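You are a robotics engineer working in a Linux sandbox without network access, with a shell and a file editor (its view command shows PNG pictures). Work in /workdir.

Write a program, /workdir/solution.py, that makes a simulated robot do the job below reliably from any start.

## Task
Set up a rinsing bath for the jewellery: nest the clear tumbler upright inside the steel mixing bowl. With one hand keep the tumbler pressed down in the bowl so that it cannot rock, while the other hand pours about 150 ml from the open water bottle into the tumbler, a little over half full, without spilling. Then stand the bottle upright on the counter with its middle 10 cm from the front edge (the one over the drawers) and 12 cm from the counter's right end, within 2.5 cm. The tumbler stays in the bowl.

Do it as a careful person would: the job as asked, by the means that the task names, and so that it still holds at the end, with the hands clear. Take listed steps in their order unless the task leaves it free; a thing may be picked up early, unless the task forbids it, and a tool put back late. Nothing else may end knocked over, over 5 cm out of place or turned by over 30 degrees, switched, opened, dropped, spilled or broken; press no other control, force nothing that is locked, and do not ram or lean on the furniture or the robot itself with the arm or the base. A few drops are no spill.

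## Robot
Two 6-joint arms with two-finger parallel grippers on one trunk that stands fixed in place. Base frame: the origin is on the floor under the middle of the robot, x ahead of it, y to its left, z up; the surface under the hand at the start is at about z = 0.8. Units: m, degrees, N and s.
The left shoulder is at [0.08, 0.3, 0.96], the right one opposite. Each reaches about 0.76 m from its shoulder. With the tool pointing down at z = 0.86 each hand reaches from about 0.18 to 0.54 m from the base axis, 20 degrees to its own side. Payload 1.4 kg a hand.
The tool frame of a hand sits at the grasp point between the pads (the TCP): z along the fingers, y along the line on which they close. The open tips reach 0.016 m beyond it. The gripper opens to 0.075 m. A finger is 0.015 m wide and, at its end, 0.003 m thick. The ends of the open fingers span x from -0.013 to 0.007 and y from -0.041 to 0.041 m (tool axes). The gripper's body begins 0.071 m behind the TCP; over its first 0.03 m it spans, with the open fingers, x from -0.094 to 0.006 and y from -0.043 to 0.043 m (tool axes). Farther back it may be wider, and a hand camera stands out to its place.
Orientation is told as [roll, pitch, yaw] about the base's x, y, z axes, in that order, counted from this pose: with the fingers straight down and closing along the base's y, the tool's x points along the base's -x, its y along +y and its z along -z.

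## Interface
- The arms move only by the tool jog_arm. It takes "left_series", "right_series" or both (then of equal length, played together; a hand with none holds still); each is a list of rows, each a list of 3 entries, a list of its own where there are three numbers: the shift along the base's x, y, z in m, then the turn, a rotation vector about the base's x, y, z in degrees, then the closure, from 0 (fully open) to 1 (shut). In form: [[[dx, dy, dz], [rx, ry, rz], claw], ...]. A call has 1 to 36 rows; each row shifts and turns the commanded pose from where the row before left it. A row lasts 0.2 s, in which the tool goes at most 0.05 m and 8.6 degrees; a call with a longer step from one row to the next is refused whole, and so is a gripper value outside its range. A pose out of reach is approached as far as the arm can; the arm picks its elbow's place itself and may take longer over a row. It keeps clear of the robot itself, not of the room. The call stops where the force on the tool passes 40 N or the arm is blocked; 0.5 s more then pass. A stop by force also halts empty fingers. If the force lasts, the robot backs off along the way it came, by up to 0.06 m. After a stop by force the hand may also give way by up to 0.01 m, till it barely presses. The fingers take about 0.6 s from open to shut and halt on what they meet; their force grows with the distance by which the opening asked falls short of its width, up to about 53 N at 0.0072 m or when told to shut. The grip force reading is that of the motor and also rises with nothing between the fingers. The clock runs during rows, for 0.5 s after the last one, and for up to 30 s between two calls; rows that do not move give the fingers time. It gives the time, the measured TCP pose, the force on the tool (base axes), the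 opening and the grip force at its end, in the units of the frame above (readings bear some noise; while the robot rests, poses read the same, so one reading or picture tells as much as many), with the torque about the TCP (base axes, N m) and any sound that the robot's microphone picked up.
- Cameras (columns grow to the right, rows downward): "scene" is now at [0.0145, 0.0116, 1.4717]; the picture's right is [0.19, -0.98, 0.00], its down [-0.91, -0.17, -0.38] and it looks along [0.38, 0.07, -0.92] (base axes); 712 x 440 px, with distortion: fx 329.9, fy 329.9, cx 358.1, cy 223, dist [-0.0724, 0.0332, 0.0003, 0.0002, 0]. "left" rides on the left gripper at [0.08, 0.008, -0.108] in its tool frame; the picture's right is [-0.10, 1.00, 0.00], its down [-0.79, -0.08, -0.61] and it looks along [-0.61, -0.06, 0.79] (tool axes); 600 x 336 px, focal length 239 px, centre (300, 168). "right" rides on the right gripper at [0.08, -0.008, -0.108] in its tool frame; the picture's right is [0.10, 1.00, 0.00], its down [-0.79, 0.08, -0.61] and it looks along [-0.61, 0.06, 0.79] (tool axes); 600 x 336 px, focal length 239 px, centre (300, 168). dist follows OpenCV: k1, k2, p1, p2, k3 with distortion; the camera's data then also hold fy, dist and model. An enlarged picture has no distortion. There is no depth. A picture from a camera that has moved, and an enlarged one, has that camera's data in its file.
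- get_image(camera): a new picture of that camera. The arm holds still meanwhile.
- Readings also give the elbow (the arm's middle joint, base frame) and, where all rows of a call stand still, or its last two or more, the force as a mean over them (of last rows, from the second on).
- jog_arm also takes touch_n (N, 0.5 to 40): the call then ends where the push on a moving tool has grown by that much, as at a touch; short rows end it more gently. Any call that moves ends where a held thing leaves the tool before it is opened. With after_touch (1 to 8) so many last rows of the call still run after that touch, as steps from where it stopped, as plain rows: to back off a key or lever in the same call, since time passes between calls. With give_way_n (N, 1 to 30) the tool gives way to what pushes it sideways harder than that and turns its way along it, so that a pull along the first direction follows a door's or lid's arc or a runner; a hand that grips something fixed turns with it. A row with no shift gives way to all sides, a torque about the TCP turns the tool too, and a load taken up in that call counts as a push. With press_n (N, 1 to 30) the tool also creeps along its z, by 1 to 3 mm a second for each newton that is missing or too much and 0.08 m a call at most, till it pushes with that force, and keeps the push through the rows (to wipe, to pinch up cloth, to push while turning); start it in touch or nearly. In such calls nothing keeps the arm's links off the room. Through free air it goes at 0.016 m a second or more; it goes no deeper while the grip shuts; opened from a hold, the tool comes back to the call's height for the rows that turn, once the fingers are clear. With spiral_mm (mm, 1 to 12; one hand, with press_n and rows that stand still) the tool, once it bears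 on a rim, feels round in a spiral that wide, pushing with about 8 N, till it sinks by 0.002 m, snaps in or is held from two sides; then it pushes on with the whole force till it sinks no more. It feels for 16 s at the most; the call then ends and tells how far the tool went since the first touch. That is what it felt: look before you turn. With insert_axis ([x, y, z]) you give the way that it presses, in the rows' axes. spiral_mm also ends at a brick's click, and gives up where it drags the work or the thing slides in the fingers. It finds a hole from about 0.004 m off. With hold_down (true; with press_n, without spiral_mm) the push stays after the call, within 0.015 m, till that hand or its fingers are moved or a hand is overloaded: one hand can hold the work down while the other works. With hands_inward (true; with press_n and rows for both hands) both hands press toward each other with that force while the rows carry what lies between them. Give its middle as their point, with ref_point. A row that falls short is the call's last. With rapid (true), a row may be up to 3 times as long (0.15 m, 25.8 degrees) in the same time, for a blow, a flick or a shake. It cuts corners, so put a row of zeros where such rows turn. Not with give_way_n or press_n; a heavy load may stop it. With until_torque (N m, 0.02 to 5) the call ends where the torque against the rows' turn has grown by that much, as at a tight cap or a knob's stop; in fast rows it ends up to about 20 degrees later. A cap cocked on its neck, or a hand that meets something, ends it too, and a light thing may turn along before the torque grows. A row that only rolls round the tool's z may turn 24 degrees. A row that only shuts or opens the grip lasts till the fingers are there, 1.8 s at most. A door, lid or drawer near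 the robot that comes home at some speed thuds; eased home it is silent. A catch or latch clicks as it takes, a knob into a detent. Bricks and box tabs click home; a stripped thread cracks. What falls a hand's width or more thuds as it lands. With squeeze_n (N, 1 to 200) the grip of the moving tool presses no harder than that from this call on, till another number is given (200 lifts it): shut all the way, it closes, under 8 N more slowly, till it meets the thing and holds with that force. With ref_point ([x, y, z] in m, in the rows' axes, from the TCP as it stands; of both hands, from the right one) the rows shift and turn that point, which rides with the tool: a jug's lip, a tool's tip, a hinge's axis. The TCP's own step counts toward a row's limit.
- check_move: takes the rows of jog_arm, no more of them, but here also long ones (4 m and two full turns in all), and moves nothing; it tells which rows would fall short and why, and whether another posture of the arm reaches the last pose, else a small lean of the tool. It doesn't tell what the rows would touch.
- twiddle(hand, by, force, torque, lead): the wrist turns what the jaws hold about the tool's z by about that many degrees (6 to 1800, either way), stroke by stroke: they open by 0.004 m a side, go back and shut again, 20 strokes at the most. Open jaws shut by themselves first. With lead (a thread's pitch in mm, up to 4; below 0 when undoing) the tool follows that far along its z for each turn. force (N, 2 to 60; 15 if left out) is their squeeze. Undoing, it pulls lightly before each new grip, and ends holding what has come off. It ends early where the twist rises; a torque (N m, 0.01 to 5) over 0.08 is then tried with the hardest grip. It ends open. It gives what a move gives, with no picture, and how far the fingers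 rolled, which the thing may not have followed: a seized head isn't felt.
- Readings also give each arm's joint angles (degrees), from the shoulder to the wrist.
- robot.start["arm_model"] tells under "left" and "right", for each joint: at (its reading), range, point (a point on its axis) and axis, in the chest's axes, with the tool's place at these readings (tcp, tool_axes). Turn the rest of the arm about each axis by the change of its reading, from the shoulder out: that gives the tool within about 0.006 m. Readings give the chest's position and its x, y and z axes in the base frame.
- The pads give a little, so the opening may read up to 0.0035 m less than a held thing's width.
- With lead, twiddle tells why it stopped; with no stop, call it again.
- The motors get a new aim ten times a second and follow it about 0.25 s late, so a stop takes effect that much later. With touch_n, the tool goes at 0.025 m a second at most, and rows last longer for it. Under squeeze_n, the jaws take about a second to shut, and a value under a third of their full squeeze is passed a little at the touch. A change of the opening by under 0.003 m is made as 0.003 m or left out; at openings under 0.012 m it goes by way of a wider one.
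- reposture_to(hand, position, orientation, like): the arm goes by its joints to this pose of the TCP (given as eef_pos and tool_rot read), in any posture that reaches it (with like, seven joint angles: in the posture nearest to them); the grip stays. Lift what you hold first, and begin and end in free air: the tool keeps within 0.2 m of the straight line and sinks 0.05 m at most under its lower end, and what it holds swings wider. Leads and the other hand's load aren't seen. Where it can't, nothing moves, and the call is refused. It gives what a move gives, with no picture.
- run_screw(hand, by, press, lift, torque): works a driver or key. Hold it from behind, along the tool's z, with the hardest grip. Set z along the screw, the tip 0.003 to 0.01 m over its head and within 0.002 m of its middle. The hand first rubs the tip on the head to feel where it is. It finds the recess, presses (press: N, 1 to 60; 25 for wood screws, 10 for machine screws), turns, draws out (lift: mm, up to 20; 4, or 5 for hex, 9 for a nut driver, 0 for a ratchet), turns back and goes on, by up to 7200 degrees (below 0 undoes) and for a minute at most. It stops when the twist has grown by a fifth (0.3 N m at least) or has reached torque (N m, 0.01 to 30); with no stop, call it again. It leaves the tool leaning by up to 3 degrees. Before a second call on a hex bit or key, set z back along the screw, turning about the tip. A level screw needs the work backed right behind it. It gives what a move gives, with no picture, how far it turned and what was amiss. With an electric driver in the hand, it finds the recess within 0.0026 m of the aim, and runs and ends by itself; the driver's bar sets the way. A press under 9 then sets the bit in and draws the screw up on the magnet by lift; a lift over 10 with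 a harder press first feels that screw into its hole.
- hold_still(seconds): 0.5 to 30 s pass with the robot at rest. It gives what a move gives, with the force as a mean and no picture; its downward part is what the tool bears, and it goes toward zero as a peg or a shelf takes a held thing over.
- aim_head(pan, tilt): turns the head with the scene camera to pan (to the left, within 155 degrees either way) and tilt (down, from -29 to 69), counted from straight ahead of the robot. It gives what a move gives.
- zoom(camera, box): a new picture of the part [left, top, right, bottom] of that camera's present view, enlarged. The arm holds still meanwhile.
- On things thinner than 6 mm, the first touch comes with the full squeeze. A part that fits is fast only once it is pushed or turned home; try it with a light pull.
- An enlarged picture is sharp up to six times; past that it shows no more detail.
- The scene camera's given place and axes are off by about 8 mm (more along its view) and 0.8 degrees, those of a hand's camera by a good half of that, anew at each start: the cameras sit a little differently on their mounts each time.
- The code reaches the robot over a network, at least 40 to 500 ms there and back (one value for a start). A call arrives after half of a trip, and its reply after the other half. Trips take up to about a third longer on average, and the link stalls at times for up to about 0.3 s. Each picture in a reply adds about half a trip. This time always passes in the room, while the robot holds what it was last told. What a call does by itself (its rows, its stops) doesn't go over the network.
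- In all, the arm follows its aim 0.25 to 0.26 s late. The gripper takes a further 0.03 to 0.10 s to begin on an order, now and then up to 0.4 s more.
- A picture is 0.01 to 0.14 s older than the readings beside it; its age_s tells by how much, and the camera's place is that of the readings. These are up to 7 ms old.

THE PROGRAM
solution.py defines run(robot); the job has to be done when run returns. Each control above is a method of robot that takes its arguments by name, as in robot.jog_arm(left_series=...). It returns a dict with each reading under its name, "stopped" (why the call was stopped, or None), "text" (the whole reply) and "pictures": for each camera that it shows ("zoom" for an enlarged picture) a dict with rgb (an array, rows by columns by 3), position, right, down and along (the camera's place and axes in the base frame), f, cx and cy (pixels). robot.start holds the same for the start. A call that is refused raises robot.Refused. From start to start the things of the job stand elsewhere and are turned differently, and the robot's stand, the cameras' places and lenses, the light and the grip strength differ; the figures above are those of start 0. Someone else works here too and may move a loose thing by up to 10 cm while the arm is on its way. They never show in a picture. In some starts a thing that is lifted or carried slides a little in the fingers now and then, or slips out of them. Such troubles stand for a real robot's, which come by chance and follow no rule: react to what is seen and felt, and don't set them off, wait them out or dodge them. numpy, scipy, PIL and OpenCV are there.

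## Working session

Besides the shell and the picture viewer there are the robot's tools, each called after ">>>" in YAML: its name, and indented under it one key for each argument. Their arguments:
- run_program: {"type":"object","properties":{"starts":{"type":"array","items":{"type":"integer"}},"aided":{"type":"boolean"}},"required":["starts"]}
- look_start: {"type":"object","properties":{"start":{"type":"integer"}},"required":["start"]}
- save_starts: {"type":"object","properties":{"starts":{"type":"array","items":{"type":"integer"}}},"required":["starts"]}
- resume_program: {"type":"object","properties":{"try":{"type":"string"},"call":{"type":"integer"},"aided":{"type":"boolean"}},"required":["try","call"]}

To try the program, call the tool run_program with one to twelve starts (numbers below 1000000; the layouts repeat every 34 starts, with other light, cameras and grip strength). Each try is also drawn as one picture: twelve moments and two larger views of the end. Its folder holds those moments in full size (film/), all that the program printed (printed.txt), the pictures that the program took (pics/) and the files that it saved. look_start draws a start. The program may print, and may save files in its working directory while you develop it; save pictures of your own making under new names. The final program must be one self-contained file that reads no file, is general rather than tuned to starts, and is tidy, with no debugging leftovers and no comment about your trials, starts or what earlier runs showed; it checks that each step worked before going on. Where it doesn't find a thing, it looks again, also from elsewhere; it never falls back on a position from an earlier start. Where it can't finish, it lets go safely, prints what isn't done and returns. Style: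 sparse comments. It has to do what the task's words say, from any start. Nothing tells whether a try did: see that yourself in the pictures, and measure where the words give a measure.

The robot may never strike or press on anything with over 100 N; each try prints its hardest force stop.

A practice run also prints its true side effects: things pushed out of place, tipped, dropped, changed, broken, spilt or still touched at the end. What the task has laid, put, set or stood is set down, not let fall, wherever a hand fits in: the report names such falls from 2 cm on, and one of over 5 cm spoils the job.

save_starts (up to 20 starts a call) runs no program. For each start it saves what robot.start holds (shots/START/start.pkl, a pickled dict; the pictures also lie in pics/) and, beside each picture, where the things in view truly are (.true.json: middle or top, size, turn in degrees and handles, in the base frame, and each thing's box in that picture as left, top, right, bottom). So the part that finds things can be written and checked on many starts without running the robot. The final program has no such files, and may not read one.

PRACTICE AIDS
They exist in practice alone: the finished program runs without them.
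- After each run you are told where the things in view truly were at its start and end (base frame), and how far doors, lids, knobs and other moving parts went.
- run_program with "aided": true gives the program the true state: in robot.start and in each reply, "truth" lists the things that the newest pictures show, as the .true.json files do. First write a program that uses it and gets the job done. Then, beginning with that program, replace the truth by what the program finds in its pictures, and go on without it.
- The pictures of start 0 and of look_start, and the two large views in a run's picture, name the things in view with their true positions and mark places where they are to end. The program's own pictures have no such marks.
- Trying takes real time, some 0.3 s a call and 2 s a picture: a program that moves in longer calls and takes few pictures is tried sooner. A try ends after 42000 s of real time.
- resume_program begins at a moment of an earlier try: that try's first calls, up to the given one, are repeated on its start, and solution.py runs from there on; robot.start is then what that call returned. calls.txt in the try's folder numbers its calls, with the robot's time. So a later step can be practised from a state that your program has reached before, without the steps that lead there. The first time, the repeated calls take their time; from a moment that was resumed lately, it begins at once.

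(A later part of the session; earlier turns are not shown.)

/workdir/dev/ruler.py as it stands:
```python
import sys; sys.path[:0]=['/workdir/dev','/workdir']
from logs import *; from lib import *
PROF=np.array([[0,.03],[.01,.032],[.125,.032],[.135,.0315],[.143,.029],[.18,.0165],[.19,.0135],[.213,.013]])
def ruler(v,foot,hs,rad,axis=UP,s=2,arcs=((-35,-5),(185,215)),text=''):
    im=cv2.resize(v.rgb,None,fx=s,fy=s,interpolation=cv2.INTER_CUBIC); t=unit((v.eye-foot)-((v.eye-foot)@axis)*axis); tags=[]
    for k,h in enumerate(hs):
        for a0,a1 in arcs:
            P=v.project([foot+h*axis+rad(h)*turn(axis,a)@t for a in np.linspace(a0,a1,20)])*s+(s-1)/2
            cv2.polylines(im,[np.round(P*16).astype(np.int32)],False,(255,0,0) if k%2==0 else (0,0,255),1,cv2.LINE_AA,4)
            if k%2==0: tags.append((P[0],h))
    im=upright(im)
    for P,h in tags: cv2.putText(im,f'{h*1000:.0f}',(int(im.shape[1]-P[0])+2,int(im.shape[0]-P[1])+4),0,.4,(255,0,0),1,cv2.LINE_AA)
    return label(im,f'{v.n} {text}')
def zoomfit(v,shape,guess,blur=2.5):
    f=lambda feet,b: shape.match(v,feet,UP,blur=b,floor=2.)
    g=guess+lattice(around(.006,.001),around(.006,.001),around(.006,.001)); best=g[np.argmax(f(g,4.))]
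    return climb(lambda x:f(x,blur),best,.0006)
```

```bash
cd /workdir; cat src/d_job.py
```

```text
class Job:
    LOOKOUTS = {'left': [(0.30, 0.22, CLEAR, -5, 18), (0.46, 0.2, 1.06, -10, 27),
                         (0.36, 0.36, CLEAR, 5, 22), (0.34, 0.13, CLEAR, -30, 22)],
                'right': [(0.43, -0.2, 1.08, 8, 26), (0.26, -0.24, CLEAR, 5, 18),
                          (0.36, -0.37, CLEAR, -5, 22), (0.34, -0.15, CLEAR, 28, 22)]}
    # Shape, the score of a clear sighting, and the stretch of the counter (in y) to search.
    THINGS = {'bowl': (BOWL, 0.58, (-0.3, 0.35)), 'tumbler': (TUMBLER, 0.54, (-0.2, 0.5)), 'bottle': (BOTTLE, 0.44, (-0.5, 0.1))}
    TUMBLER_HEIGHT, TUMBLER_WEIGHT, BOWL_FLOOR, PRESS, CARRY = 0.092, 2.4, 0.004, 7.0, 0.09
    WALL, BELLY = (0.002, 0.016), (0.054, 0.068)
    GRASP_HEIGHT, GRASP_LEAN, SQUEEZE = 0.08, 72, 30
    WANTED, ML_PER_NEWTON, ML_PER_DEGREE, FIRST_TILT, LAST_TILT = 150, 102, 22, 81, 96
    # For each tilt of the bottle, how far its lip stays behind and above the middle of the tumbler's rim.
    POUR = np.array([(0, 0.16, 0.18), (20, 0.11, 0.15), (38, 0.065, 0.112), (50, 0.02, 0.082), (60, 0.012, 0.058),
                     (70, 0.01, 0.038), (80, 0.009, 0.026), (90, 0.009, 0.022)])
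    POUR_HEADING, POUR_TWIST = 99, -53
    SPOT = np.array([0.10, 0.12, 0.0])

    def __init__(self, robot):
        self.robot, self.readings = robot, dict(robot.start)
        self.left, self.right = (Hand(robot, side, self.readings) for side in ('left', 'right'))
        self.strictness, self.lean, self.pressed_at = 1.0, 60, None
        self.bowl = self.tumbler = self.bottle = self.corner = self.goal = None
        self.label = self.slip = self.tilt = self.rim = self.offset = None
        self.scale = self.tare = self.steepest = None

    def persist(self, step, tries=7):
        """Each step starts from whatever state the hands are in, so it can simply be tried again."""
        for k in range(tries):
            self.strictness = max(1 - 0.07 * k, 0.8)
            try:
                return step()
            except (Stuck, self.robot.Refused) as trouble:
                if k == tries - 1:
                    raise
                print(f'{trouble}; trying again')
                note(f'RETRY {trouble}')

    # Finding things

    def lookout(self, hand, k):
        x, y, z, azimuth, lean = self.LOOKOUTS[hand.side][k]
        hand.sweep((np.array([x, y, z]), attitude(azimuth, lean)))

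    def more_views(self, hand, views):
        """The given views first, then with one more from each lookout in turn."""
        views = list(views)
        yield views
        for k in (1, 2, 3, 0):
            hand.rise(1.04)
            self.lookout(hand, k)
            views.append(hand.look())
            yield views

    def taken_up(self, name):
        """The ring (middle, inner and outer radius) in which the bowl leaves no room for a thing."""
        return None if name == 'bowl' else (self.bowl, 0.02 if name == 'tumbler' else 0, 0.1)

    def find(self, name, hand, views):
        shape, clear, (right, left) = self.THINGS[name]
        for views in self.more_views(hand, views):
            foot, score = search(views, shape, (0.3, right), (0.76, left), self.taken_up(name))
            note('find', len(views), score, **{name: foot})
            if score > clear * self.strictness:
                return foot
        raise Stuck(f'the {name} is not to be seen')

    def find_again(self, name, hand, view, last):
        """A thing at its last place, near it, or anywhere."""
        shape, clear, _ = self.THINGS[name]
        foot, score = refine(view, shape, last, 0.016)
        note('again', score, **{name: foot})
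        if score < clear + 0.05:
            moved = search([view], shape, last[:2] - 0.12, last[:2] + 0.12, self.taken_up(name))
            foot, score = max((foot, score), moved, key=lambda fit: fit[1])
            note('wider', score, **{name: foot})
        return foot if score > clear * self.strictness else self.find(name, hand, [view])

    def confirm(self, name, view, shape, expected, clear):
        foot, score = refine(view, shape, expected, 0.014)
        note('confirm', score, *(foot - expected) * 1000, **{name: foot})
        if score < clear * self.strictness or apart(foot, expected) > 0.022:
            raise Stuck(f'the {name} is not where it was seen')
        return foot

    def survey(self):
        views = {hand: [hand.picture()] for hand in (self.left, self.right)}
        for hand in views:
            hand.rise(CLEAR)
        for hand in views:
            for k in range(2):
                self.lookout(hand, k)
                views[hand].append(hand.picture())
            hand.calibrate(views[hand])
        left, right = views[self.left][1:], views[self.right][1:]
        self.bowl = self.find('bowl', self.right, left + right)
        self.tumbler = self.find('tumbler', self.left, left + right)
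        self.bottle = self.find('bottle', self.right, right)
        for views in self.more_views(self.right, right):
            self.corner = find_corner(views, self.bowl)
            note('corner', corner=self.corner)
            if self.corner is not None:
                return
        raise Stuck("the counter's corner is not to be seen")

    # The left hand and the tumbler

    def pinch(self, foot, above=0.0, roll=4, inward=0.0):
        """The left hand's pose on the tumbler's rim, rolled to suit its tapering wall, its camera clear of the bowl."""
        for extra in (-10, -20, 0, -30, 10, -40, 20):
            azimuth = bearing(foot - self.left.chain.base) + extra
            rim = foot + (self.TUMBLER_HEIGHT - 0.005) * UP + (0.0355 - inward) * heading(azimuth + 90)
            R = turn(heading(azimuth), -roll) @ attitude(azimuth, self.lean)
            clear = apart(rim + R @ self.left.mount, self.bowl) > 0.115
            if clear and self.left.reaches([(rim, R), (rim + self.CARRY * UP, R)], 2):
                return rim + above * UP, R
        raise Stuck('the left hand cannot reach the tumbler or the bowl')

    def choose_lean(self):
        for self.lean in range(60, 75):
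            with contextlib.suppress(Stuck):
                if all(self.left.reaches([self.pinch(foot, self.CARRY + 0.01)]) for foot in (self.tumbler, self.bowl)):
                    return

    def sight_tumbler(self):
        """Find the tumbler from close by, and tell whether it stands in the middle of the bowl."""
        for _ in range(3):
            last = self.tumbler
            view = self.left.face(last + 0.06 * UP, 0.25, 30)
            self.tumbler = self.find_again('tumbler', self.left, view, last)
            if apart(self.tumbler, last) < 0.03:
                break
        if apart(self.tumbler, self.bowl) > 0.05:
            return False
        self.bowl = self.confirm('bowl', view, BOWL_CLOSE_BY, self.bowl, 0.45)
        note('nested', *(self.tumbler - self.bowl) * 1000)
        return apart(self.tumbler, self.bowl) < 0.014

    def pinch_tumbler(self, **how):
        hand = self.left
        self.choose_lean()
        hand.sweep(self.pinch(self.tumbler, 0.06, **how))
        hand.grip(0.04)
        hand.go(self.pinch(self.tumbler, 0.045, **how), 0.004)
        view = hand.look()
        if apart(self.tumbler, self.bowl) > 0.05:
            self.tumbler = self.confirm('tumbler', view, TUMBLER, self.tumbler, 0.52)
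        else:
            self.confirm('bowl', view, BOWL_CLOSE_BY, self.bowl, 0.5)
            note('inbowl', refine(view, TUMBLER, self.tumbler, 0.008)[1], tumbler=refine(view, TUMBLER, self.tumbler, 0.008)[0])
        hand.go(self.pinch(self.tumbler, 0.025, **how), 0.003)
        if hand.go(self.pinch(self.tumbler, **how), speed=0.03) > 0.008:
            raise Stuck("the fingers did not get down over the tumbler's rim")
        hand.grip(0, squeeze_n=self.SQUEEZE)
        note('pinched', hand.width * 1000, tumbler=self.tumbler, look=hand)
        if not hand.holds(*self.WALL):
            raise Stuck("the fingers missed the tumbler's rim")

    def carry_tumbler(self):
        hand = self.left
        p, R = hand.pose()
        hand.load_at = R.T @ (self.tumbler + 0.04 * UP - p)
        hand.line((p + 0.015 * UP, R), speed=0.012, weight=self.TUMBLER_WEIGHT)
        hand.line(self.pinch(self.tumbler, self.CARRY))
        note('heft', hand.heft(), hand.width * 1000, look=hand)
        if hand.heft() < 1 or not hand.holds(*self.WALL):
            raise Stuck('the tumbler did not come up')
        for _ in range(4):
            last = self.bowl
            hand.go(self.pinch(last, self.CARRY), 0.004)
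            self.bowl = self.find_again('bowl', self.right, self.right.watch(last), last)
            if apart(self.bowl, last) < 0.015:
                break
        else:
            raise Stuck('the bowl does not stay in place')
        hand.go(self.pinch(self.bowl, 0.035), 0.003, speed=0.04)
        self.bowl = self.confirm('bowl', hand.look(), BOWL_CLOSE_BY, self.bowl, 0.52)
        self.tumbler = self.bowl + self.BOWL_FLOOR * UP
        self.lower_tumbler()

    def lower_tumbler(self):
        self.left.go(self.pinch(self.tumbler, 0.012), speed=0.03)
        note('over', tumbler=self.tumbler + 0.012 * UP, look=self.left)
        self.left.line(self.pinch(self.tumbler), speed=0.005, weight=-0.5)
        note('seated', *(self.left.pose()[0] - self.pinch(self.tumbler)[0]) * 1000, tumbler=self.tumbler, look=self.left)

    def free_left(self):
        """Put back what the left hand carries, let go and lift the fingers off the rim."""
        hand, self.pressed_at = self.left, None
        if not hand.holds(*self.WALL):
            hand.weight = 0.0
        elif hand.weight > 0:
            if apart(hand.pose()[0], self.tumbler) > 0.06:
                hand.rise(self.pinch(self.tumbler, self.CARRY)[0][2])
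                hand.line(self.pinch(self.tumbler, self.CARRY))
            self.lower_tumbler()
        if hand.claw == 1:
            hand.bear(0.0)
            hand.grip(0.03)
        p, R = hand.pose()
        if p[2] < 0.945:
            hand.line((p + (0.955 - p[2]) * UP, R), speed=0.04)
        if hand.claw > 0:
            hand.grip(hand.OPEN)

    def nest(self):
        for _ in range(3):
            self.free_left()
            if self.sight_tumbler():
                return
            self.pinch_tumbler()
            self.carry_tumbler()
        raise Stuck('the tumbler does not stand in the middle of the bowl')

    def press(self):
        """Hold the tumbler down by its rim, a little toward its middle so that the push keeps it flat."""
        hand = self.left
        self.nest()
        self.pinch_tumbler(roll=0, inward=0.001)
        self.pressed_at, R = hand.pose()
        hand.load_at = np.zeros(3)
        hand.bear(-self.PRESS)
        note('pressed', *(hand.pose()[0] - self.pressed_at) * 1000, *rotvec(hand.pose()[1] @ R.T), *self.readings['left_ft_force'], tumbler=self.tumbler, look=hand)
        if not self.pressing():
            raise Stuck('the tumbler gave way under the press')

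    def pressing(self):
        return self.pressed_at is not None and self.left.holds(*self.WALL) and np.linalg.norm(self.left.pose()[0] - self.pressed_at) < 0.01

    # The right hand and the bottle

    def clasp(self, foot, azimuth, back=0.0, above=0.0):
        return foot + (self.GRASP_HEIGHT + above) * UP - back * heading(azimuth), attitude(azimuth, self.GRASP_LEAN)

    def approach_azimuth(self, foot):
        """From where the right hand can come at a bottle that stands here."""
        for extra in list(range(0, 70, 5)) + list(range(-5, -70, -5)):
            azimuth = bearing(foot - self.right.chain.base) + extra
            poses = [self.clasp(foot, azimuth, back, above) for back, above in ((0, 0), (0.08, 0), (0.1, 0.1))]
            if self.right.reaches(poses, 5) and all(apart(foot - back * heading(azimuth), self.bowl) > 0.125 for back in (0.05, 0.1)):
                return azimuth
        raise Stuck('the right hand cannot get at the bottle or its place')

    def sight_bottle(self):
        """Find the bottle, and tell the way from there to its place."""
        for _ in range(3):
            last = self.bottle
            view = self.right.watch(last)
            self.bottle = self.find_again('bottle', self.right, view, last)
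            if apart(self.bottle, last) < 0.03:
                break
        corner = find_corner([view], self.bowl)
        note('corner', corner=corner)
        if corner is None or apart(corner, self.corner) > 0.03:
            corner = self.corner
        return (corner + self.SPOT - self.bottle) * [1, 1, 0]

    def take_bottle(self, way):
        hand = self.right
        azimuth = self.approach_azimuth(self.bottle)
        hand.sweep(self.clasp(self.bottle, azimuth, 0.1, 0.1))
        for back, above in ((0.1, 0.1), (0.07, 0), (0.035, 0)):
            hand.go(self.clasp(self.bottle, azimuth, back, above), 0.01 if above else 0.002, speed=0.06)
            self.bottle = self.confirm('bottle', hand.look(), BOTTLE, self.bottle, 0.42)
        if hand.go(self.clasp(self.bottle, azimuth), speed=0.04) > 0.008:
            raise Stuck('the fingers did not get round the bottle')
        hand.grip(0, squeeze_n=self.SQUEEZE)
        if not hand.holds(*self.BELLY):
            raise Stuck('the fingers missed the bottle')
        p, R = hand.pose()
        self.goal = self.bottle + way
        middle = R.T @ (self.bottle + self.GRASP_HEIGHT * UP - p) * [1, 0, 1]
        self.label = Label(hand.own_view(), middle - self.GRASP_HEIGHT * R.T @ UP, R.T @ turn(UP, azimuth))
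        self.adopt(np.zeros(3))
        hand.line((p + 0.02 * UP, R), speed=0.01, weight=4.0)
        note('taken', hand.width * 1000, hand.heft(), bottle=self.bottle + hand.pose()[0] - p)
        if hand.heft() < 1 or not hand.holds(*self.BELLY):
            raise Stuck('the bottle did not come up')

    def adopt(self, slip):
        self.slip = slip
        foot, frame = self.label.hold(slip)
        self.right.load_at = foot + 0.07 * frame[:, 2]

    def new_slip(self):
        """The bottle's slip in the fingers if it has changed, else None."""
        slip = self.label.track(self.right.own_view())
        if slip is None or not self.right.holds(*self.BELLY):
            raise Stuck('the bottle has left its place in the fingers')
        return slip if np.any(np.abs(slip - self.slip) > [0.002, 0.002, 2.5]) else None

    def bottle_pose(self, slip=None):
        (p, R), (foot, frame) = self.right.pose(), self.label.hold(self.slip if slip is None else slip)
        return p + R @ foot, R @ frame[:, 2]

    def holding(self, foot, axes, slip=None):
        """The right hand's pose that gives the bottle this foot and these axes."""
        foot_in_hand, frame = self.label.hold(self.slip if slip is None else slip)
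        R = axes @ frame.T
        return foot - R @ foot_in_hand, R

    def carry_bottle(self, pose):
        """Over the bowl's rim to a pose nearby."""
        hand = self.right
        p, R = hand.pose()
        if apart(p, pose[0]) > 0.04:
            z = p[2] + self.goal[2] + self.CARRY - self.bottle_pose()[0][2]
            hand.line((p + (z - p[2]) * UP, R), speed=0.05)
            hand.line((pose[0] + (z - pose[0][2]) * UP, pose[1]), speed=0.06)
        hand.go(pose, speed=0.05)

    def free_right(self):
        """Stand what the right hand carries at the bottle's place, let go and draw back."""
        hand = self.right
        if not hand.holds(*self.BELLY):
            hand.weight = 0.0
        elif hand.weight > 0:
            if self.tilt:
                self.tip(0, 15)
            axes = turn(UP, self.approach_azimuth(self.goal))
            for above in (0.04, 0.015):
                with contextlib.suppress(Stuck):
                    slip = self.new_slip()
                    if slip is not None and hand.reaches([self.holding(self.goal, axes, slip)]):
                        self.adopt(slip)
                self.carry_bottle(self.holding(self.goal + above * UP, axes))
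            note('over', bottle=self.goal + 0.015 * UP, look=hand)
            hand.line(self.holding(self.goal, axes), speed=0.004, weight=0.0)
            note('down', *(hand.pose()[0] - self.holding(self.goal, axes)[0]) * 1000, bottle=self.goal, look=hand)
            self.bottle = self.goal
        self.tilt = None
        if hand.claw > 0:
            hand.grip(hand.OPEN)
        p, R = hand.pose()
        if p[2] < 1.03:
            for back in np.arange(0.07, 0, -0.01):
                pose = p - back * heading(bearing(R[:, 2])) + 0.02 * UP, R
                if hand.reaches([pose]):
                    hand.line(pose, speed=0.04)
                    break
            hand.rise(CLEAR)

    def pouring(self, tilt, shift=0.0, slip=None):
        """The right hand's pose with the bottle tipped this far toward the tumbler."""
        back, above = (np.interp(tilt, self.POUR[:, 0], self.POUR[:, k]) for k in (1, 2))
        axes = turn(UP, self.POUR_HEADING) @ turn([0, 1, 0], tilt)
        lip = self.rim - self.offset + above * UP - back * heading(self.POUR_HEADING) + shift
        return self.holding(lip - axes @ [0.012, 0, 0.213], axes @ turn(UP, self.POUR_TWIST), slip)

    def tip(self, tilt, rate, weight=None):
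        hand, steps = self.right, eased(4 + int(abs(tilt - self.tilt) / rate / 0.2))
        astray = hand.joints() - hand.joints(self.pouring(self.tilt))
        path = [hand.joints(self.pouring(self.tilt + u * (tilt - self.tilt))) + (1 - u) * astray for u in steps]
        try:
            hand.follow(path, weight)
        except Stuck:
            tilt = min(self.true_tilt(), max(tilt, self.tilt))
            raise
        finally:
            self.tilt = tilt

    def true_tilt(self, slip=None):
        return np.degrees(np.arccos(np.clip(self.bottle_pose(slip)[1][2], -1, 1)))

    def follow_slip(self, top, limits=(0.021, 0.012, 10)):
        """Make up for a slip of the bottle, as far as that leaves room to pour."""
        slip = self.new_slip()
        if np.any(np.abs(self.slip if slip is None else slip) > limits):
            raise Stuck('the bottle has slid too far in the fingers')
        if not self.right.reaches([self.pouring(tilt, slip=slip) for tilt in np.linspace(self.tilt, top, 8)], 0):
            raise Stuck('the bottle cannot be tipped with this grip')
        if slip is not None:
            self.adopt(slip)
            self.right.line(self.pouring(self.tilt), speed=0.02, spin=5)

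    def align(self):
        """Show the bottle's collar to the left hand's camera, which tells where it truly is beside the tumbler."""
        aside = -0.025 * heading(bearing(self.left.pose()[1][:, 2]) + 90) - 0.02 * heading(self.POUR_HEADING)
        self.tip(30, 15)
        for self.tilt, away in ((42, 1), (42, 1), (38, 1.5), (45, 1.8), (34, 1), (42, 1)):
            self.right.go(self.pouring(self.tilt, away * aside), 0.003)
            foot, axis = self.bottle_pose()
            reckoned = foot + COLLAR_HEIGHT * axis
            view = self.left.look()
            guess = find_collar(view, reckoned + self.offset, axis)
            guess = reckoned + self.offset if guess is None else guess
            seen = find_collar(self.left.close_up(view, guess, 0.03), guess, axis)
            note('ring', ring=(seen, self.rim, reckoned, axis))
            if seen is not None and np.linalg.norm(seen - reckoned) < 0.045:
                change, self.offset = seen - reckoned - self.offset, seen - reckoned
                if np.linalg.norm(change) < 0.008:
                    return
        raise Stuck("the bottle's mouth could not be lined up with the tumbler")

    def pour_once(self, top, expected):
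        hand = self.right
        self.align()
        self.tip(60, 8)
        self.follow_slip(top)
        if not self.pressing():
            raise Stuck('the tumbler is no longer held down')
        self.tip(top - 8, 4)
        self.follow_slip(top)
        self.tip(top, 2, hand.weight - expected / self.ML_PER_NEWTON)
        note('top', top, self.true_tilt(), *self.readings['left_ft_force'], top=self)
        self.readings.update(self.robot.hold_still(seconds=3))
        self.steepest = max(top + self.true_tilt(self.new_slip()) - self.true_tilt(), self.steepest or 0)
        note('held', self.true_tilt(), self.steepest, tumbler=self.tumbler)
        self.tip(45, 12)
        self.tip(0, 15)

    def pour(self):
        """Pour in portions, weighing the bottle in between, until the tumbler has its amount."""
        hand = self.right
        self.free_right()
        if not self.pressing():
            self.press()
        self.take_bottle(self.sight_bottle())
        if self.steepest is not None:
            self.steepest -= 0.7
        p, R = self.left.pose()
        self.rim, self.offset = p - 0.0355 * heading(bearing(R[:, 2]) + 90) + 0.005 * UP, np.zeros(3)
        self.carry_bottle(self.pouring(0))
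        self.tilt = 0
        for _ in range(8):
            self.follow_slip(self.FIRST_TILT, (0.012, 0.008, 8))
            if self.scale is None or apart(hand.chain.forward(self.scale)[0], hand.pose()[0]) > 0.06:
                self.scale = hand.chain.inverse(*hand.aim)
            load = hand.weigh(self.scale) * self.ML_PER_NEWTON
            if self.tare is None:
                self.tare = load
            missing = self.WANTED - (self.tare - load)
            note('POURED', self.tare - load, level=self)
            if missing < 11:
                return print(f'Poured about {self.tare - load:.0f} ml.')
            portion = missing if missing < 60 else 0.8 * missing
            top = self.FIRST_TILT if self.steepest is None else self.steepest + portion / self.ML_PER_DEGREE
            if top > self.LAST_TILT:
                break
            self.pour_once(top, portion)
        raise Stuck('not enough water comes out of the bottle')

    def stand_bottle(self):
        for tolerance in (0.012, 0.016, 0.02):
            self.free_right()
            way = self.sight_bottle()
            note('STOOD', *way * 1000)
            if np.linalg.norm(way) < tolerance:
                return
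            self.take_bottle(way)
        raise Stuck('the bottle does not stand at its place')

    def let_go(self):
        self.free_left()
        self.confirm('tumbler', self.left.face(self.tumbler + 0.06 * UP, 0.22, 30), TUMBLER, self.tumbler, 0.45)
        note('end', fill=self)
        self.left.rise(1.04)
        self.lookout(self.left, 0)


def run(robot):
    job = Job(robot)
    steps = [('finding the things', job.survey),
             ('nesting the tumbler in the bowl and holding it down', job.press),
             ('pouring 150 ml into the tumbler', job.pour),
             ('standing the bottle at its place', job.stand_bottle),
             ('checking that the tumbler stays in the bowl', job.let_go)]
    try:
        while steps:
            job.persist(steps[0][1])
            steps.pop(0)
        print('Done.')
    except (Stuck, robot.Refused) as trouble:
        for release in (job.free_right, job.free_left, lambda: job.left.rise(CLEAR)):
            with contextlib.suppress(Stuck, robot.Refused):
                job.persist(release, 2)
        print(f'Gave up: {trouble}. Not done: {"; ".join(name for name, _ in steps)}.')
```

```bash
cd /workdir; cat src/a_kin.py src/b_see.py; cat dev/tail.py
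```

```text
"""Nest the tumbler in the bowl, pour 150 ml into it while it is held down, and stand the bottle at its place."""
import contextlib
import copy

import cv2
import numpy as np
from scipy.ndimage import maximum_filter
from scipy.optimize import least_squares
from scipy.spatial.transform import Rotation as Rot

UP = np.array([0.0, 0.0, 1.0])
TOOL_DOWN = np.diag([-1.0, 1.0, -1.0])
COUNTER, CLEAR = 0.8, 1.07


class Stuck(Exception):
    pass


def turn(axis, degrees):
    return Rot.from_rotvec(degrees * np.asarray(axis, float), degrees=True).as_matrix()


def rotvec(R):
    return Rot.from_matrix(R).as_rotvec(degrees=True)


def unit(v):
    return v / np.linalg.norm(v)


def heading(degrees):
    return np.array([np.cos(np.radians(degrees)), np.sin(np.radians(degrees)), 0.0])


def bearing(v):
    return np.degrees(np.arctan2(v[1], v[0]))


def apart(a, b):
    return np.hypot(a[0] - b[0], a[1] - b[1])


def attitude(azimuth, lean):
    """Tool axes with the fingers leaning out from straight down (0) toward level (90)."""
    return turn(UP, azimuth) @ turn([0, 1, 0], -lean) @ TOOL_DOWN


class Chain:
    """An arm's kinematics. Its joints are azimuth, shoulder, elbow, wrist pitch, swing and roll, in degrees."""
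    SHOULDER, UPPER, FORE, BEND, WRIST = 0.02, 0.264, 0.2522, 13.76, 0.074
    HAND = np.array([0.044, 0, 0.1663])
    LOW, HIGH = np.array([-140, -85, 20, -85, -85, -112]), np.array([140, 115, 170, 85, 85, 112])
    STIFFNESS = np.radians([80, 80, 80, 10, 10, 10])

    def __init__(self, base):
        self.base = np.array(base, float)

    def forward(self, q):
        pitch = q[1] + q[2] + q[3]
        slant = np.radians([q[1], q[1] + q[2] - self.BEND, pitch])
        links = np.array([self.UPPER, self.FORE, self.WRIST])
        knuckle = self.base + (self.SHOULDER + links @ np.sin(slant)) * heading(q[0]) + links @ np.cos(slant) * UP
        R = attitude(q[0], 180 - pitch) @ turn([1, 0, 0], q[4]) @ turn(UP, q[5])
        return knuckle + R @ self.HAND, R

    def inverse(self, p, R, margin=0):
        knuckle = p - R @ self.HAND - self.base
        azimuth = bearing(knuckle)
        out = heading(azimuth)
        pitch = np.degrees(np.arctan2(R[:, 2] @ out, R[2, 2])) % 360
        local = attitude(azimuth, 180 - pitch).T @ R
        swing, roll = np.degrees([np.arctan2(-local[1, 2], local[2, 2]), np.arctan2(-local[0, 1], local[0, 0])])
        r = knuckle @ out - self.SHOULDER - self.WRIST * np.sin(np.radians(pitch))
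        h = knuckle[2] - self.WRIST * np.cos(np.radians(pitch))
        c = (r * r + h * h - self.UPPER ** 2 - self.FORE ** 2) / (2 * self.UPPER * self.FORE)
        if abs(c) > 1:
            return None
        fold = np.arccos(c)
        upper = np.degrees(np.arctan2(r, h) - np.arctan2(self.FORE * np.sin(fold), self.UPPER + self.FORE * c))
        elbow = np.degrees(fold) + self.BEND
        q = np.array([azimuth, upper, elbow, pitch - upper - elbow, swing, roll])
        return q if np.all((q >= self.LOW + margin) & (q <= self.HIGH - margin)) else None

    def give(self, q, place):
        """How far the soft joints yield to one newton of weight at this place in the tool frame."""
        def height(angles):
            p, R = self.forward(angles)
            return (p + R @ place)[2]
        level = height(q)
        return np.array([level - height(q + 0.01 * e) for e in np.eye(6)]) / np.radians(0.01) / self.STIFFNESS


FINGER = np.array([[-0.043, 0, -0.04], [-0.0068, 0, 0.014], [0.006, 0, 0.016], [0.006, 0.003, 0.016],
                   [0.006, 0.008, -0.0115], [0.006, 0.0191, -0.038]])


def lattice(*spans):
    return np.stack(np.meshgrid(*spans, indexing='ij'), -1).reshape(-1, len(spans))


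def around(reach, step):
    n = int(round(reach / step))
    return np.arange(-n, n + 1) * step


def climb(score, start, step):
    """The nearest maximum of a score that takes many guesses at once."""
    best, step = np.array(start, float), np.array(step, float) * np.ones(len(start))
    moves = lattice(*[[0, -1, 1]] * len(best))
    halvings = 0
    for _ in range(60):
        values = score(best + moves * step)
        k = np.argmax(values)
        best = best + moves[k] * step
        if k == 0:
            step, halvings = step / 2, halvings + 1
            if halvings == 4:
                break
    return best, values[k]


def sample(image, pixels):
    flat = pixels.reshape(-1, pixels.shape[-2], 2).astype(np.float32)
    values = np.concatenate([cv2.remap(image, flat[i:i + 30000], None, cv2.INTER_LINEAR) for i in range(0, len(flat), 30000)])
    return values.reshape(pixels.shape[:-1] + image.shape[2:])


def slopes(image, blur):
    smooth = cv2.GaussianBlur(image.astype(np.float32), (0, 0), blur)
    return cv2.Scharr(smooth, cv2.CV_32F, 1, 0) / 32, cv2.Scharr(smooth, cv2.CV_32F, 0, 1) / 32


class View:
    """One picture with its camera. The rows of `axes` are the picture's right, down and along."""

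    def __init__(self, picture):
        self.rgb = np.ascontiguousarray(picture['rgb'])
        self.eye = np.array(picture['position'], float)
        self.axes = Rot.from_matrix(np.array([picture[k] for k in ('right', 'down', 'along')], float)).as_matrix()
        self.f, self.middle = float(picture['f']), np.array([picture['cx'], picture['cy']], float)
        self.grey = cv2.cvtColor(self.rgb, cv2.COLOR_RGB2GRAY)
        self.free = np.ones(self.grey.shape, np.float32)
        self.maps = {}

    def project(self, points):
        d = (np.asarray(points) - self.eye) @ self.axes.T
        return self.middle + self.f * d[..., :2] / np.maximum(d[..., 2:], 1e-3)

    def trace(self, points, tangents):
        pixels = self.project(points)
        way = self.project(points + 1e-4 * tangents) - pixels
        return pixels, way / (np.linalg.norm(way, axis=-1, keepdims=True) + 1e-9)

    def rays(self, pixels):
        xy = (np.asarray(pixels, float) - self.middle) / self.f
        return np.concatenate([xy, np.ones(xy.shape[:-1] + (1,))], -1) @ self.axes

    def on_level(self, pixels, z):
        d = self.rays(pixels)
        return self.eye + d * ((z - self.eye[2]) / d[..., 2:])

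    def hide(self, points, margin=3):
        hull = cv2.convexHull(np.clip(self.project(points), -5000, 5000).astype(np.int32))
        cv2.fillConvexPoly(self.free, hull, 0)
        cv2.polylines(self.free, [hull], True, 0, 2 * margin + 1)
        self.maps = {}

    def yellowness(self):
        r, g, b = self.rgb.astype(np.float32).transpose(2, 0, 1)
        return (np.minimum(r, 1.3 * g) - b - 2 * np.maximum(g - r, 0)) / (r + 40)

    def layers(self, blur, floor):
        """Per pixel: edge direction as a doubled angle scaled by its strength, yellowness, and whether it is in view."""
        if (blur, floor) not in self.maps:
            gx, gy = slopes(60 * np.log(self.grey + 40.0), 0.6)
            xx, yy, xy = (cv2.GaussianBlur(m, (0, 0), blur) for m in (gx * gx, gy * gy, gx * gy))
            energy = xx + yy + 1e-6
            gain = 1 / np.sqrt(energy * (energy + floor ** 2))
            yellow = np.clip(2.5 * self.yellowness() - 0.4, 0, 1)
            layers = [(yy - xx) * gain, -2 * xy * gain, cv2.GaussianBlur(yellow, (0, 0), blur), np.ones_like(yellow)]
            self.maps[blur, floor] = np.dstack(layers) * self.free[..., None]
        return self.maps[blur, floor]


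class Shape:
    """The outline of a round thing, from rings (height, radius, arc, weight) and sides (two heights and radii, weight)."""

    def __init__(self, rings, sides=(), yellow=None):
        rows = []
        for h, r, arc, weight in list(rings) + ([yellow] if yellow else []):
            n = int(arc / 10)
            rows += [(h, r, a, 0, 0, weight / n, (h, r, arc, weight) == yellow) for a in np.radians((np.arange(n) + 0.5) * 10 - arc / 2)]
        for h0, r0, h1, r1, weight in sides:
            rows += [(h0 + u * (h1 - h0), r0 + u * (r1 - r0), 0, side, (r1 - r0) / (h1 - h0), weight / 16, 0)
                     for u in np.linspace(0, 1, 8) for side in (-1, 1)]
        self.h, self.r, self.angle, self.side, self.slope, self.weight, self.yellow = np.array(rows, float).T
        self.weight /= self.weight.sum()

    def outline(self, foot, eye, axis=UP):
        foot = np.asarray(foot)[..., None, :]
        axis = np.broadcast_to(np.asarray(axis)[..., None, :], foot.shape)
        rise = ((eye - foot) * axis).sum(-1)
        toward = eye - foot - rise[..., None] * axis
        distance = np.linalg.norm(toward, axis=-1) + 1e-9
        toward = toward / distance[..., None]
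        across = np.cross(axis, toward)
        graze = np.arccos(np.clip((self.r - self.slope * (self.h - rise)) / distance, -1, 1))
        angle = (self.angle + self.side * graze)[..., None]
        radial = np.cos(angle) * toward + np.sin(angle) * across
        tangents = np.where(self.side[:, None] == 0, np.cos(angle) * across - np.sin(angle) * toward, axis + self.slope[:, None] * radial)
        return foot + self.h[:, None] * axis + self.r[:, None] * radial, tangents

    def match(self, view, foot, axis=UP, blur=1.0, floor=4.0, needed=0.7):
        pixels, way = view.trace(*self.outline(foot, view.eye, axis))
        c, s, yellow, seen = np.moveaxis(sample(view.layers(blur, floor), pixels), -1, 0)
        along = c * (way[..., 0] ** 2 - way[..., 1] ** 2) + s * 2 * way[..., 0] * way[..., 1]
        return np.where(self.yellow > 0, yellow, along) @ self.weight / np.maximum(seen @ self.weight, needed)


COLLAR_HEIGHT, COLLAR_RADIUS = 0.196, 0.0156
TUMBLER = Shape([(0.091, 0.039, 360, 3)], [(0.015, 0.036, 0.085, 0.0395, 1)])
BOWL = Shape([(0.069, 0.079, 360, 3), (0.069, 0.0845, 360, 1)])
BOWL_CLOSE_BY = Shape([(0.069, 0.0845, 360, 1)])
BOTTLE = Shape([(0.057, 0.032, 140, 1), (0.107, 0.032, 140, 1)],
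               [(0.058, 0.032, 0.106, 0.032, 1.5), (0.145, 0.0285, 0.178, 0.017, 0.7)], (COLLAR_HEIGHT, 0.016, 240, 2))


def lines_of(view, shortest=16):
    found = cv2.createLineSegmentDetector().detect(view.grey)[0]
    ends = np.zeros((0, 2, 2)) if found is None else found.reshape(-1, 2, 2).astype(float)
    ends = ends[np.linalg.norm(ends[:, 1] - ends[:, 0], axis=1) > shortest]
    return ends[sample(view.free, ends.mean(1)[None])[0] > 0.5] if len(ends) else ends


def squareness(view):
    """A score for small turns of the camera (about its own axes): how many straight edges then run along the room's axes."""
    ends = lines_of(view)
    length = np.linalg.norm(ends[:, 1] - ends[:, 0], axis=1)
    a, b = view.rays(ends[:, 0]), view.rays(ends[:, 1])
    normal, middle = (m / np.linalg.norm(m, axis=1)[:, None] for m in (np.cross(a, b), a + b))
    leverage = np.maximum(np.sqrt(1 - middle ** 2), 0.15)
    axes = view.axes.copy()

    def score(turns, blur=0.0):
        turned = np.einsum('kij,nj->kni', Rot.from_rotvec(turns @ axes, degrees=True).as_matrix(), normal)
        off = (np.abs(turned) / leverage).min(-1)
        return np.exp(-0.5 * off ** 2 / ((0.004 + 0.35 / length) ** 2 + blur ** 2)) @ np.sqrt(length)
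    return score


def finger_fit(view, mount):
    """A score for shifts of the camera on its mount: how well the fingers' dark outline then lies on the picture's."""
    points, tangents = [], []
    for side in (-1, 1):
        knots = (FINGER + [0, view.width / 2, 0]) * [1, side, 1]
        for a, b, n in zip(knots, knots[1:], (14, 4, 2, 6, 12)):
            points += [a + (b - a) * (k + 0.5) / n for k in range(n)]
            tangents += [side * unit(b - a)] * n
    points, tangents = np.array(points) - mount, np.array(tangents)
    gradient = np.dstack(slopes(np.log(view.rgb.max(2) + 15.0), 1.0))
    own = copy.copy(view)
    own.eye, own.axes = np.zeros(3), view.lens

    def score(shifts):
        pixels, way = own.trace(points - shifts[:, None], tangents)
        g = sample(gradient, pixels)
        return np.tanh((g[..., 0] * way[..., 1] - g[..., 1] * way[..., 0]) / 0.3).mean(-1)
    return score


def hide_gripper(view, tcp, tool, width):
    half = width / 2
    for side in (-1, 1):
        finger = np.array([[0.007, half, 0.017], [0.007, half + 0.004, 0.017], [-0.008, half, 0.016], [-0.07, half, -0.066],
                           [0.007, half, -0.066], [0.007, half + 0.02, -0.038], [0.007, half + 0.031, -0.06], [-0.02, half + 0.03, -0.075]])
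        view.hide(tcp + finger * [1, side, 1] @ tool.T)
    body = lattice([0.008, -0.02], [-max(half + 0.03, 0.05), max(half + 0.03, 0.05)], [-0.058, -0.095])
    view.hide(tcp + body @ tool.T)


def search(views, shape, low, high, avoid=None):
    """Where the shape stands best in all the views together, as refined in the view that shows it best."""
    xs, ys = (np.arange(a, b, 0.004) for a, b in zip(low, high))
    grid = lattice(xs, ys, [COUNTER])
    maps = [np.concatenate([shape.match(view, grid[i:i + 4000], blur=1.8, floor=1.5) for i in range(0, len(grid), 4000)]) for view in views]
    total = sum(maximum_filter(np.maximum(m, 0).reshape(len(xs), -1), 5).ravel() ** 2 for m in maps)
    if avoid:
        distance = apart(grid.T, avoid[0])
        total[(distance >= avoid[1]) & (distance < avoid[2])] = 0
    near = np.linalg.norm(grid - grid[np.argmax(total)], axis=1) < 0.02
    return max((refine(view, shape, grid[near][np.argmax(m[near])], 0.004) for view, m in zip(views, maps)), key=lambda fit: fit[1])


def refine(view, shape, guess, reach, axis=UP):
    """The shape's foot within some reach of a guess, and how well it fits there."""
    def score(feet, **how):
        return shape.match(view, feet, axis, **how) - 0.02 * ((feet[:, 2] - guess[2]) / 0.008) ** 2
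    grid = guess + lattice(around(reach, 0.002), around(reach, 0.002), around(0.01, 0.002))
    rough = score(grid, blur=1.8, floor=1.5)
    return max((climb(score, grid[k], 0.002) for k in np.argsort(-rough)[:4]), key=lambda fit: fit[1])


def find_collar(view, guess, axis):
    """The middle of the yellow ring on the bottle's neck, from the outline of its near half."""
    scale = view.f / np.linalg.norm(guess - view.eye)
    window = np.linalg.norm(np.dstack(np.indices(view.grey.shape)[::-1]) - view.project(guess), axis=-1) < 0.05 * scale
    yellow = cv2.GaussianBlur(view.yellowness(), (0, 0), 0.00035 * scale) * window
    if not window.any() or yellow.max() < 0.3:
        return None
    level = 0.65 * max(np.percentile(yellow[window], 80), 0) + 0.35 * yellow.max()
    _, labels, stats, middles = cv2.connectedComponentsWithStats((yellow > level).astype(np.uint8))
    areas = np.r_[0, stats[1:, cv2.CC_STAT_AREA]]
    parts = (areas > 0.05 * areas.max()) & (np.linalg.norm(middles - middles[np.argmax(areas)], axis=1) < 0.032 * scale)
    pixels = np.argwhere(parts[labels])[:, ::-1]
    angles = np.radians(bearing(view.trace(guess, -axis)[1]) + around(90, 10))
    ways = np.array([np.cos(angles), np.sin(angles)])
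    extents = (pixels @ ways).max(0) + 0.5
    across = unit(np.cross(axis, guess - view.eye))
    ring = np.array([h * axis + COLLAR_RADIUS * turn(axis, a) @ across for a in range(0, 360, 5) for h in (-0.0018, 0.0018)])

    def misfit(middle):
        return ((view.project(middle + ring) @ ways).max(0) - extents) / scale
    fit = least_squares(misfit, guess, loss='soft_l1', f_scale=0.0003, x_scale=0.01)
    return fit.x if np.abs(fit.fun).mean() < 0.0008 and np.linalg.norm(fit.x - guess) < 0.045 else None


def find_corner(views, inside):
    """The counter's front right corner, from where the colour of its top ends; `inside` is a place on that top."""
    xs, ys = np.arange(0.15, inside[0] + 0.2, 0.002), np.arange(-0.75, inside[1] + 0.25, 0.002)
    plane = lattice(xs, ys, [COUNTER]).reshape(len(xs), len(ys), 3)
    tops, seens = [], []
    for view in views:
        logs = np.log(cv2.GaussianBlur(view.rgb.astype(np.float32), (0, 0), 0.8) + 10)
        tint, seen = np.moveaxis(sample(np.dstack([logs[..., 2] - logs[..., 0], view.free]), view.project(plane)), -1, 0)
        near = (seen > 0.99) & (np.abs(plane[..., 0] - inside[0]) < 0.06) & (np.abs(plane[..., 1] - inside[1]) < 0.2)
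        if near.sum() > 500:
            tops.append(np.exp(-0.5 * ((tint - np.median(tint[near])) / 0.06) ** 2))
            seens.append(seen > 0.99)
    if not tops:
        return None

    def onset(top, seen):
        both = seen[:, 4:] & seen[:, :-4]
        count = both.sum((0, 2))
        rise = np.convolve(((top[:, 4:] - top[:, :-4]) * both).sum((0, 2)) / np.maximum(count, 30), [0.25, 0.5, 0.25], 'same')
        return np.argmax(rise) + 2, rise.max()
    top, seen = np.array(tops), np.array(seens)
    i, front = onset(top[:, xs < inside[0]][:, :, ys > inside[1] - 0.25], seen[:, xs < inside[0]][:, :, ys > inside[1] - 0.25])
    j, end = onset(*(m[:, i + 5:i + 100][:, :, ys < inside[1]].transpose(0, 2, 1) for m in (top, seen)))
    return np.array([xs[i], ys[j], COUNTER]) if min(front, end) > 0.25 else None


class Label:
    """The look of the held bottle's label, which later tells how it has slid between the pads. All in the tool frame."""

    def __init__(self, view, foot, frame):
        self.foot, self.frame = foot, frame
        axis = frame[:, 2]
        toward = unit(np.cross(np.cross(axis, view.eye - foot), axis))
        self.points = np.array([foot + h * axis + 0.032 * turn(axis, a) @ toward
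                                for h in np.arange(0.054, 0.11, 0.001) for a in range(-54, 55, 4)])
        self.pattern = self.unroll(view, self.features(view), np.zeros((1, 3)))[0]

    @staticmethod
    def features(view):
        logs = np.log(view.rgb.astype(np.float32) + 15)
        grey, green = logs.mean(2), logs[..., 1] - (logs[..., 0] + logs[..., 2]) / 2
        return cv2.GaussianBlur(np.dstack([green, grey - cv2.GaussianBlur(grey, (0, 0), 5)]), (0, 0), 1.5)

    def motion(self, slips):
        """A slip is a shift along the bottle, one along the fingers, and a turn about the line on which they close."""
        return slips[:, :2] @ self.frame.T[[2, 0]], Rot.from_rotvec(slips[:, 2:] * [0, 1, 0], degrees=True).as_matrix()

    def unroll(self, view, features, slips):
        shifts, turns = self.motion(slips)
        values = sample(features, view.project(shifts[:, None] + self.points @ turns.transpose(0, 2, 1)))
        values -= values.mean(1, keepdims=True)
        return values / (np.linalg.norm(values, axis=1, keepdims=True) + 1e-6)

    def track(self, view):
        """The slip since the grasp, or None if the label is not seen."""
        features = self.features(view)

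        def score(slips):
            return (self.unroll(view, features, slips) * self.pattern).sum(1).mean(1)
        grid = lattice(np.arange(-0.052, 0.012, 0.001), around(0.012, 0.003), around(12, 6))
        fits = [climb(score, grid[k], [0.001, 0.001, 2]) for k in np.argsort(-score(grid))[:4]]
        slip, likeness = max(fits, key=lambda fit: fit[1])
        note('    label', likeness, *slip * [1000, 1000, 1])
        return slip if likeness > 0.35 else None

    def hold(self, slip):
        """The bottle's foot and axes after a slip."""
        (shift,), (R,) = self.motion(slip[None])
        return shift + R @ self.foot, R @ self.frame


import pickle, time, traceback
_run, _log, _truth, _notes = run, [], {}, []
_names = {'bowl': ('wash bowl', .035), 'tumbler': ('tumbler', .046), 'bottle': ('water bottle', .1065)}
_f = lambda v: str(np.round(v * 1000).astype(int).tolist()).replace(', ', ',')
def _ring(seen, rim, guess, axis):
    b, t = _truth.get('water bottle'), _truth.get('tumbler')
    text = ' None' if seen is None else f' seen-rim {_f(seen - rim)} seen-guess {_f(seen - guess)}'
    if b and t:
        ring = np.array(b['centre']) + (0.196 - 0.1065) * axis
        text += f" true {_f(ring - np.array(t['centre']) - 0.046 * UP)} t{b.get('tilt')} tumbler t{t.get('tilt', 0)}"
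    return text
def note(tag, *values, look=None, ring=None, top=None, level=None, fill=None, **places):
    extra = ''
    if look and _truth: look.picture()
    if top:
        foot, axis = top.bottle_pose(); guess = foot + COLLAR_HEIGHT * axis
        v = top.left.picture(); top.left.place_camera(v)
        ring = (find_collar(v, guess + top.offset, axis), top.rim, guess, axis)
    if ring: extra = _ring(*ring)
    if fill:
        v = fill.left.picture(); fill.left.place_camera(v); fill.left.close_up(v, fill.tumbler + 0.06 * UP, 0.06)
    text = f'{len(_log) - 1} {tag} ' + ' '.join(f'{v:.2f}' if abs(v) < 10 else f'{v:.1f}' for v in values)
    for k, p in places.items():
        t = _truth.get(_names[k][0]) if k in _names else _truth.get('lid')
        if p is None: text += f' {k} None'
        elif t:
            true = np.array(t['centre']) - ([0, 0, _names[k][1]] if k in _names else [.21, .15, .006])
            text += f' {k}{_f(p - true)}' + (f"t{t['tilt']}" if t.get('tilt') else '')
        else: text += f' {k}@{_f(p)}'
    _notes.append(text + extra)
class _Proxy:
    def __init__(self, robot):
        self._r = robot; self.start = robot.start; self.Refused = robot.Refused; self._keep('start', {}, robot.start)
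    def _keep(self, name, kw, r):
        for t in r.get('truth') or []:
            if 'centre' in t: _truth[t['name']] = t
        e = dict(r); e['pictures'] = {c: {**p, 'rgb': cv2.imencode('.png', p['rgb'])[1].tobytes()} for c, p in (r.get('pictures') or {}).items()}
        _log.append((name, kw, e)); return r
    def __getattr__(self, name):
        return lambda **kw: self._keep(name, kw, getattr(self._r, name)(**kw))
def run(robot):
    try: _run(_Proxy(robot))
    except Exception: _notes.append(traceback.format_exc()); print(traceback.format_exc()[-300:])
    finally: pickle.dump(_log, open('log.pkl', 'wb')); open('notes.txt', 'w').write('\n'.join(_notes) + '\n')
```

```bash
cd /workdir; cat dev/mock.py; cat dev/fill.py; ls; ls runs 2>/dev/null | tail -30
```

```text
"kinematic dry run of the job logic, vision replaced by the truth"
import sys,pickle,io,contextlib; sys.path[:0]=['/workdir/dev','/workdir']
import lib; from lib import *; from truth import layout
import geo
from scipy.spatial import cKDTree
VT=np.array([[66,488],[70,475],[74,452],[78,411],[80,378],[82,337],[90,152],[96,40]])
class Rob:
    class Refused(Exception): pass
    def __init__(s,n): s.start=pickle.load(open(f'/workdir/shots/{n}/start.pkl','rb')); s.t=0; s.track=[]; s.aim={}; s.far=0; s.slip=np.zeros(3); s.vol=481
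    def hold_still(s,seconds):
        s.vol=min(s.vol,np.interp(s.job.tilt,*VT.T)); return {}
    def jog_arm(s,squeeze_n=None,**kw):
        (k,rows),=kw.items(); side=k[:-7]; h=getattr(s.job,side); aim=s.aim.get(side,h.aim); text=''; out={}
        assert 1<=len(rows)<=36
        for d,r,c in rows:
            if np.linalg.norm(d)>.05 or np.linalg.norm(r)>8.6: raise s.Refused(f'long row {np.linalg.norm(d)} {np.linalg.norm(r)}')
        for d,r,c in rows: aim=aim[0]+d,turn(r,1)@aim[1]; s.t+=.2
        s.aim[side]=aim; s.t+=.6
        w=0.075*(1-c) if c<1 else (0.006 if side=='left' else 0.061)
        q=h.chain.inverse(*aim,-30)
        if q is None or np.any(q>h.chain.HIGH+4) or np.any(q<h.chain.LOW-4): s.far+=1; print('FAR',side,None if q is None else np.round(q))
        qa=q.copy()
        for _ in range(3): qa=q-h.lead(qa,h.weight)
        p,R=h.chain.forward(qa)
        return {side+'_eef_pos':p,side+'_tool_rot':Rot.from_matrix(R@TOOL_DOWN).as_euler('xyz',degrees=True),side+'_gripper_width':w,'stopped':None,'text':''}
def dry(n,move=None,slip=None,seed=0,vol=481):
    rng=np.random.default_rng(seed); T=layout(n); rob=Rob(n); rob.vol=vol; K=T['corner']
    P={k:np.r_[T[m][:2],.8] for k,m in(('bowl','wash bowl'),('tumbler','tumbler'),('bottle','water bottle'))}
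    moved=None
    if move:
        for _ in range(999):
            c=P[move]+rng.uniform(.06,.1)*heading(rng.uniform(0,360)); rad={'bowl':.085,'tumbler':.04,'bottle':.032}
            if K[0]+rad[move]<c[0]<K[0]+.25-rad[move] and c[1]>K[1]+.04 and all(apart(c,P[k])>rad[k]+rad[move]+.015 for k in P if k!=move) and (move!='bowl' or apart(c,K+[.1,.12,0])>.14): moved=c; break
    worst={}
    def rec(k,v,tag):
        if v<worst.get(k,(9,))[0]: worst[k]=(v,tag)
    class H(Hand):
        def picture(s,box=None): return None
        look=own_view=picture
        def calibrate(s,v): pass
        def close_up(s,*a): pass
        def weigh(s,aim,strokes=12): s.weight=rob.vol/102+.2; rob.t+=35; return s.weight
        def follow(s,path,weight=None,rest=1):
            path=list(path); job=rob.job; other=job.left if s.side=='right' else job.right
            fn=[f.function for f in __import__('inspect').stack()[1:6] if hasattr(Job,f.function)][0]
            O=geo.arm_pts(geo.L if other.side=='left' else geo.Rr,*other.pose(),other.width)
            for q in path[::3]+path[-1:]:
                p,R=s.chain.forward(q); A=geo.arm_pts(geo.L if s.side=='left' else geo.Rr,p,R,s.width)
                if A is None or O is None: continue
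                X,r=A[:2]; held=s.claw==1 and s.weight>0
                if s.side=='right' and held:
                    f,fr=job.label.hold(rob.slip); B=(geo.BP@fr.T+f)@R.T+p
                    rec('bot-left',(np.linalg.norm(B[:,None]-O[0][None],axis=2)-O[1]).min(),fn); rec('bot-tum',geo.cyl(B,0*B[:,0],P['tumbler'],.04,.896),fn); rec('bot-bowl',geo.cyl(B,0*B[:,0],P['bowl'],.085,.869),fn)
                elif not(s.side=='right' and fn in('take_bottle','free_right')): rec(s.side[0]+'-bot',(cKDTree(geo.BP+P['bottle']).query(X)[0]-r).min() if not(job.right.claw==1) else 1,fn+str(round(p[2],2)))
                rec('arms',(np.linalg.norm(X[:,None]-O[0][None],axis=2)-r[:,None]-O[1]).min(),fn+str(round(job.tilt or 0)))
                over=X[:,0]>K[0]-r
                if over.any() and fn!='survey': rec('top',(X[over,2]-r[over]).min()-.8,fn)
                rec(s.side[0]+'-bowl',geo.cyl(X,r,P['bowl'],.085,.869),fn)
                if s.side=='right': rec('r-tum',geo.cyl(X,r,P['tumbler'],.04,.896),fn)
            super().follow(path,weight,rest)
    class Lb(Label):
        def __init__(s,v,foot,frame): s.foot,s.frame=foot,frame; rob.slip=np.zeros(3)
        def track(s,v):
            nonlocal slip
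            if slip is not None and (rob.job.tilt or 0)>50: rob.slip=np.array(slip,float); slip=None
            return rob.slip.copy()
    class J(Job):
        def __init__(s,r): super().__init__(r); rob.job=s
        def find(s,name,hand,views):
            if seed==0:
                for _ in s.more_views(hand,[]): pass
            return P[name].copy()
        def find_again(s,name,hand,view,last):
            if name==move and moved is not None and P[name] is not moved and not done: P[name]=moved; done.append(1)
            return P[name].copy()
        def confirm(s,name,*a): return P[name].copy()
        def lower_tumbler(s): super().lower_tumbler(); P['tumbler']=s.tumbler.copy()
        def free_right(s):
            h=s.right.claw==1
            if h: P['bottle']=s.goal.copy()
            super().free_right()
    done=[]
    lib.Hand=H; lib.Label=Lb; lib.Job=J; lib.find_corner=lambda *a:np.r_[K[:2],.8]; lib.find_collar=lambda v,g,a:g; lib.refine=lambda v,s,g,r:(g,1)
    rob.start['left_ft_force']=[0,0,0]
    out=io.StringIO()
    with contextlib.redirect_stdout(out): lib.run(rob)
    lib.Hand,lib.Label,lib.Job=Hand,Label,Job
    print(n,move or'',f't={rob.t:.0f} lean {rob.job.lean}',out.getvalue().replace('\n',' ')[:330],{k:(round(v*1000),t) for k,(v,t) in worst.items() if v<0.012},flush=True)
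if __name__=='__main__':
    mode=sys.argv[1]
    for n in map(int,sys.argv[2:]):
        if mode=='plain': dry(n)
        elif mode=='low': dry(n,seed=1,vol=300)
        elif mode=='slip': dry(n,slip=[-.021,0,-8 if n%2 else 8],seed=1)
        else: dry(n,move=mode,seed=n+1)
import sys; sys.path[:0]=['/workdir/dev','/workdir']
from ruler import *
import logs
def last_views(d):
    "calibrated last left close-up of a dev run"
    log=load(d)
    keep=[i for i,(n,kw,e) in enumerate(log) if n in('get_image','zoom') and kw['camera']=='left']
    class R:
        start=log[0][2]
        def get_image(s,camera): return s.reply
    r=R(); rd=dict(r.start); h=Hand(r,'left',rd); vs=[]
    for i,(n,kw,e) in enumerate(log):
        if 'left_eef_pos' in e: rd.update(e)
        if i in keep[:3]+keep[-2:]:
            r.reply={'pictures':{'left':list(e['pictures'].values())[0]}}
            v=h.look() if i==keep[-2] else h.picture(); v.n=i; vs.append(v)
            if len(vs)==3: h.calibrate(vs)
    h.place_camera(vs[-1]); return vs[-2],vs[-1]
ims=[]
for d in sys.argv[1:]:
    w,v=last_views(d); g=v.on_level(np.array(v.grey.shape[::-1])/2,.864)-.06*UP
    f,s=refine(w,TUMBLER,g,.012); f,s=zoomfit(v,TUMBLER,f)
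    im=ruler(v,f,np.arange(.044,.066,.005),lambda h:.0335+.04*h,s=1.3,arcs=((-30,-3),(183,205)),text=d[4:]); ims.append(label(im[100:,230:560].copy(),d[4:]))
sheet(ims,5 if len(ims)==5 else 4,'/workdir/view/a.png')
build.sh
dev
final.py
lib.py
pics
runs
shots
solution.py
src
src_v1
start0
view
003_start5
004_start5
005_start5
006_start5
007_start5
008_start14
008_start21
008_start30
009_start14
009_start21
009_start30
010_start14
010_start5
011_start1
011_start14
012_start14
012_start24
012_start5
013_start24
013_start31
013_start5
013_start52
014_start15
014_start2
014_start24
014_start25
014_start30
014_start31
```

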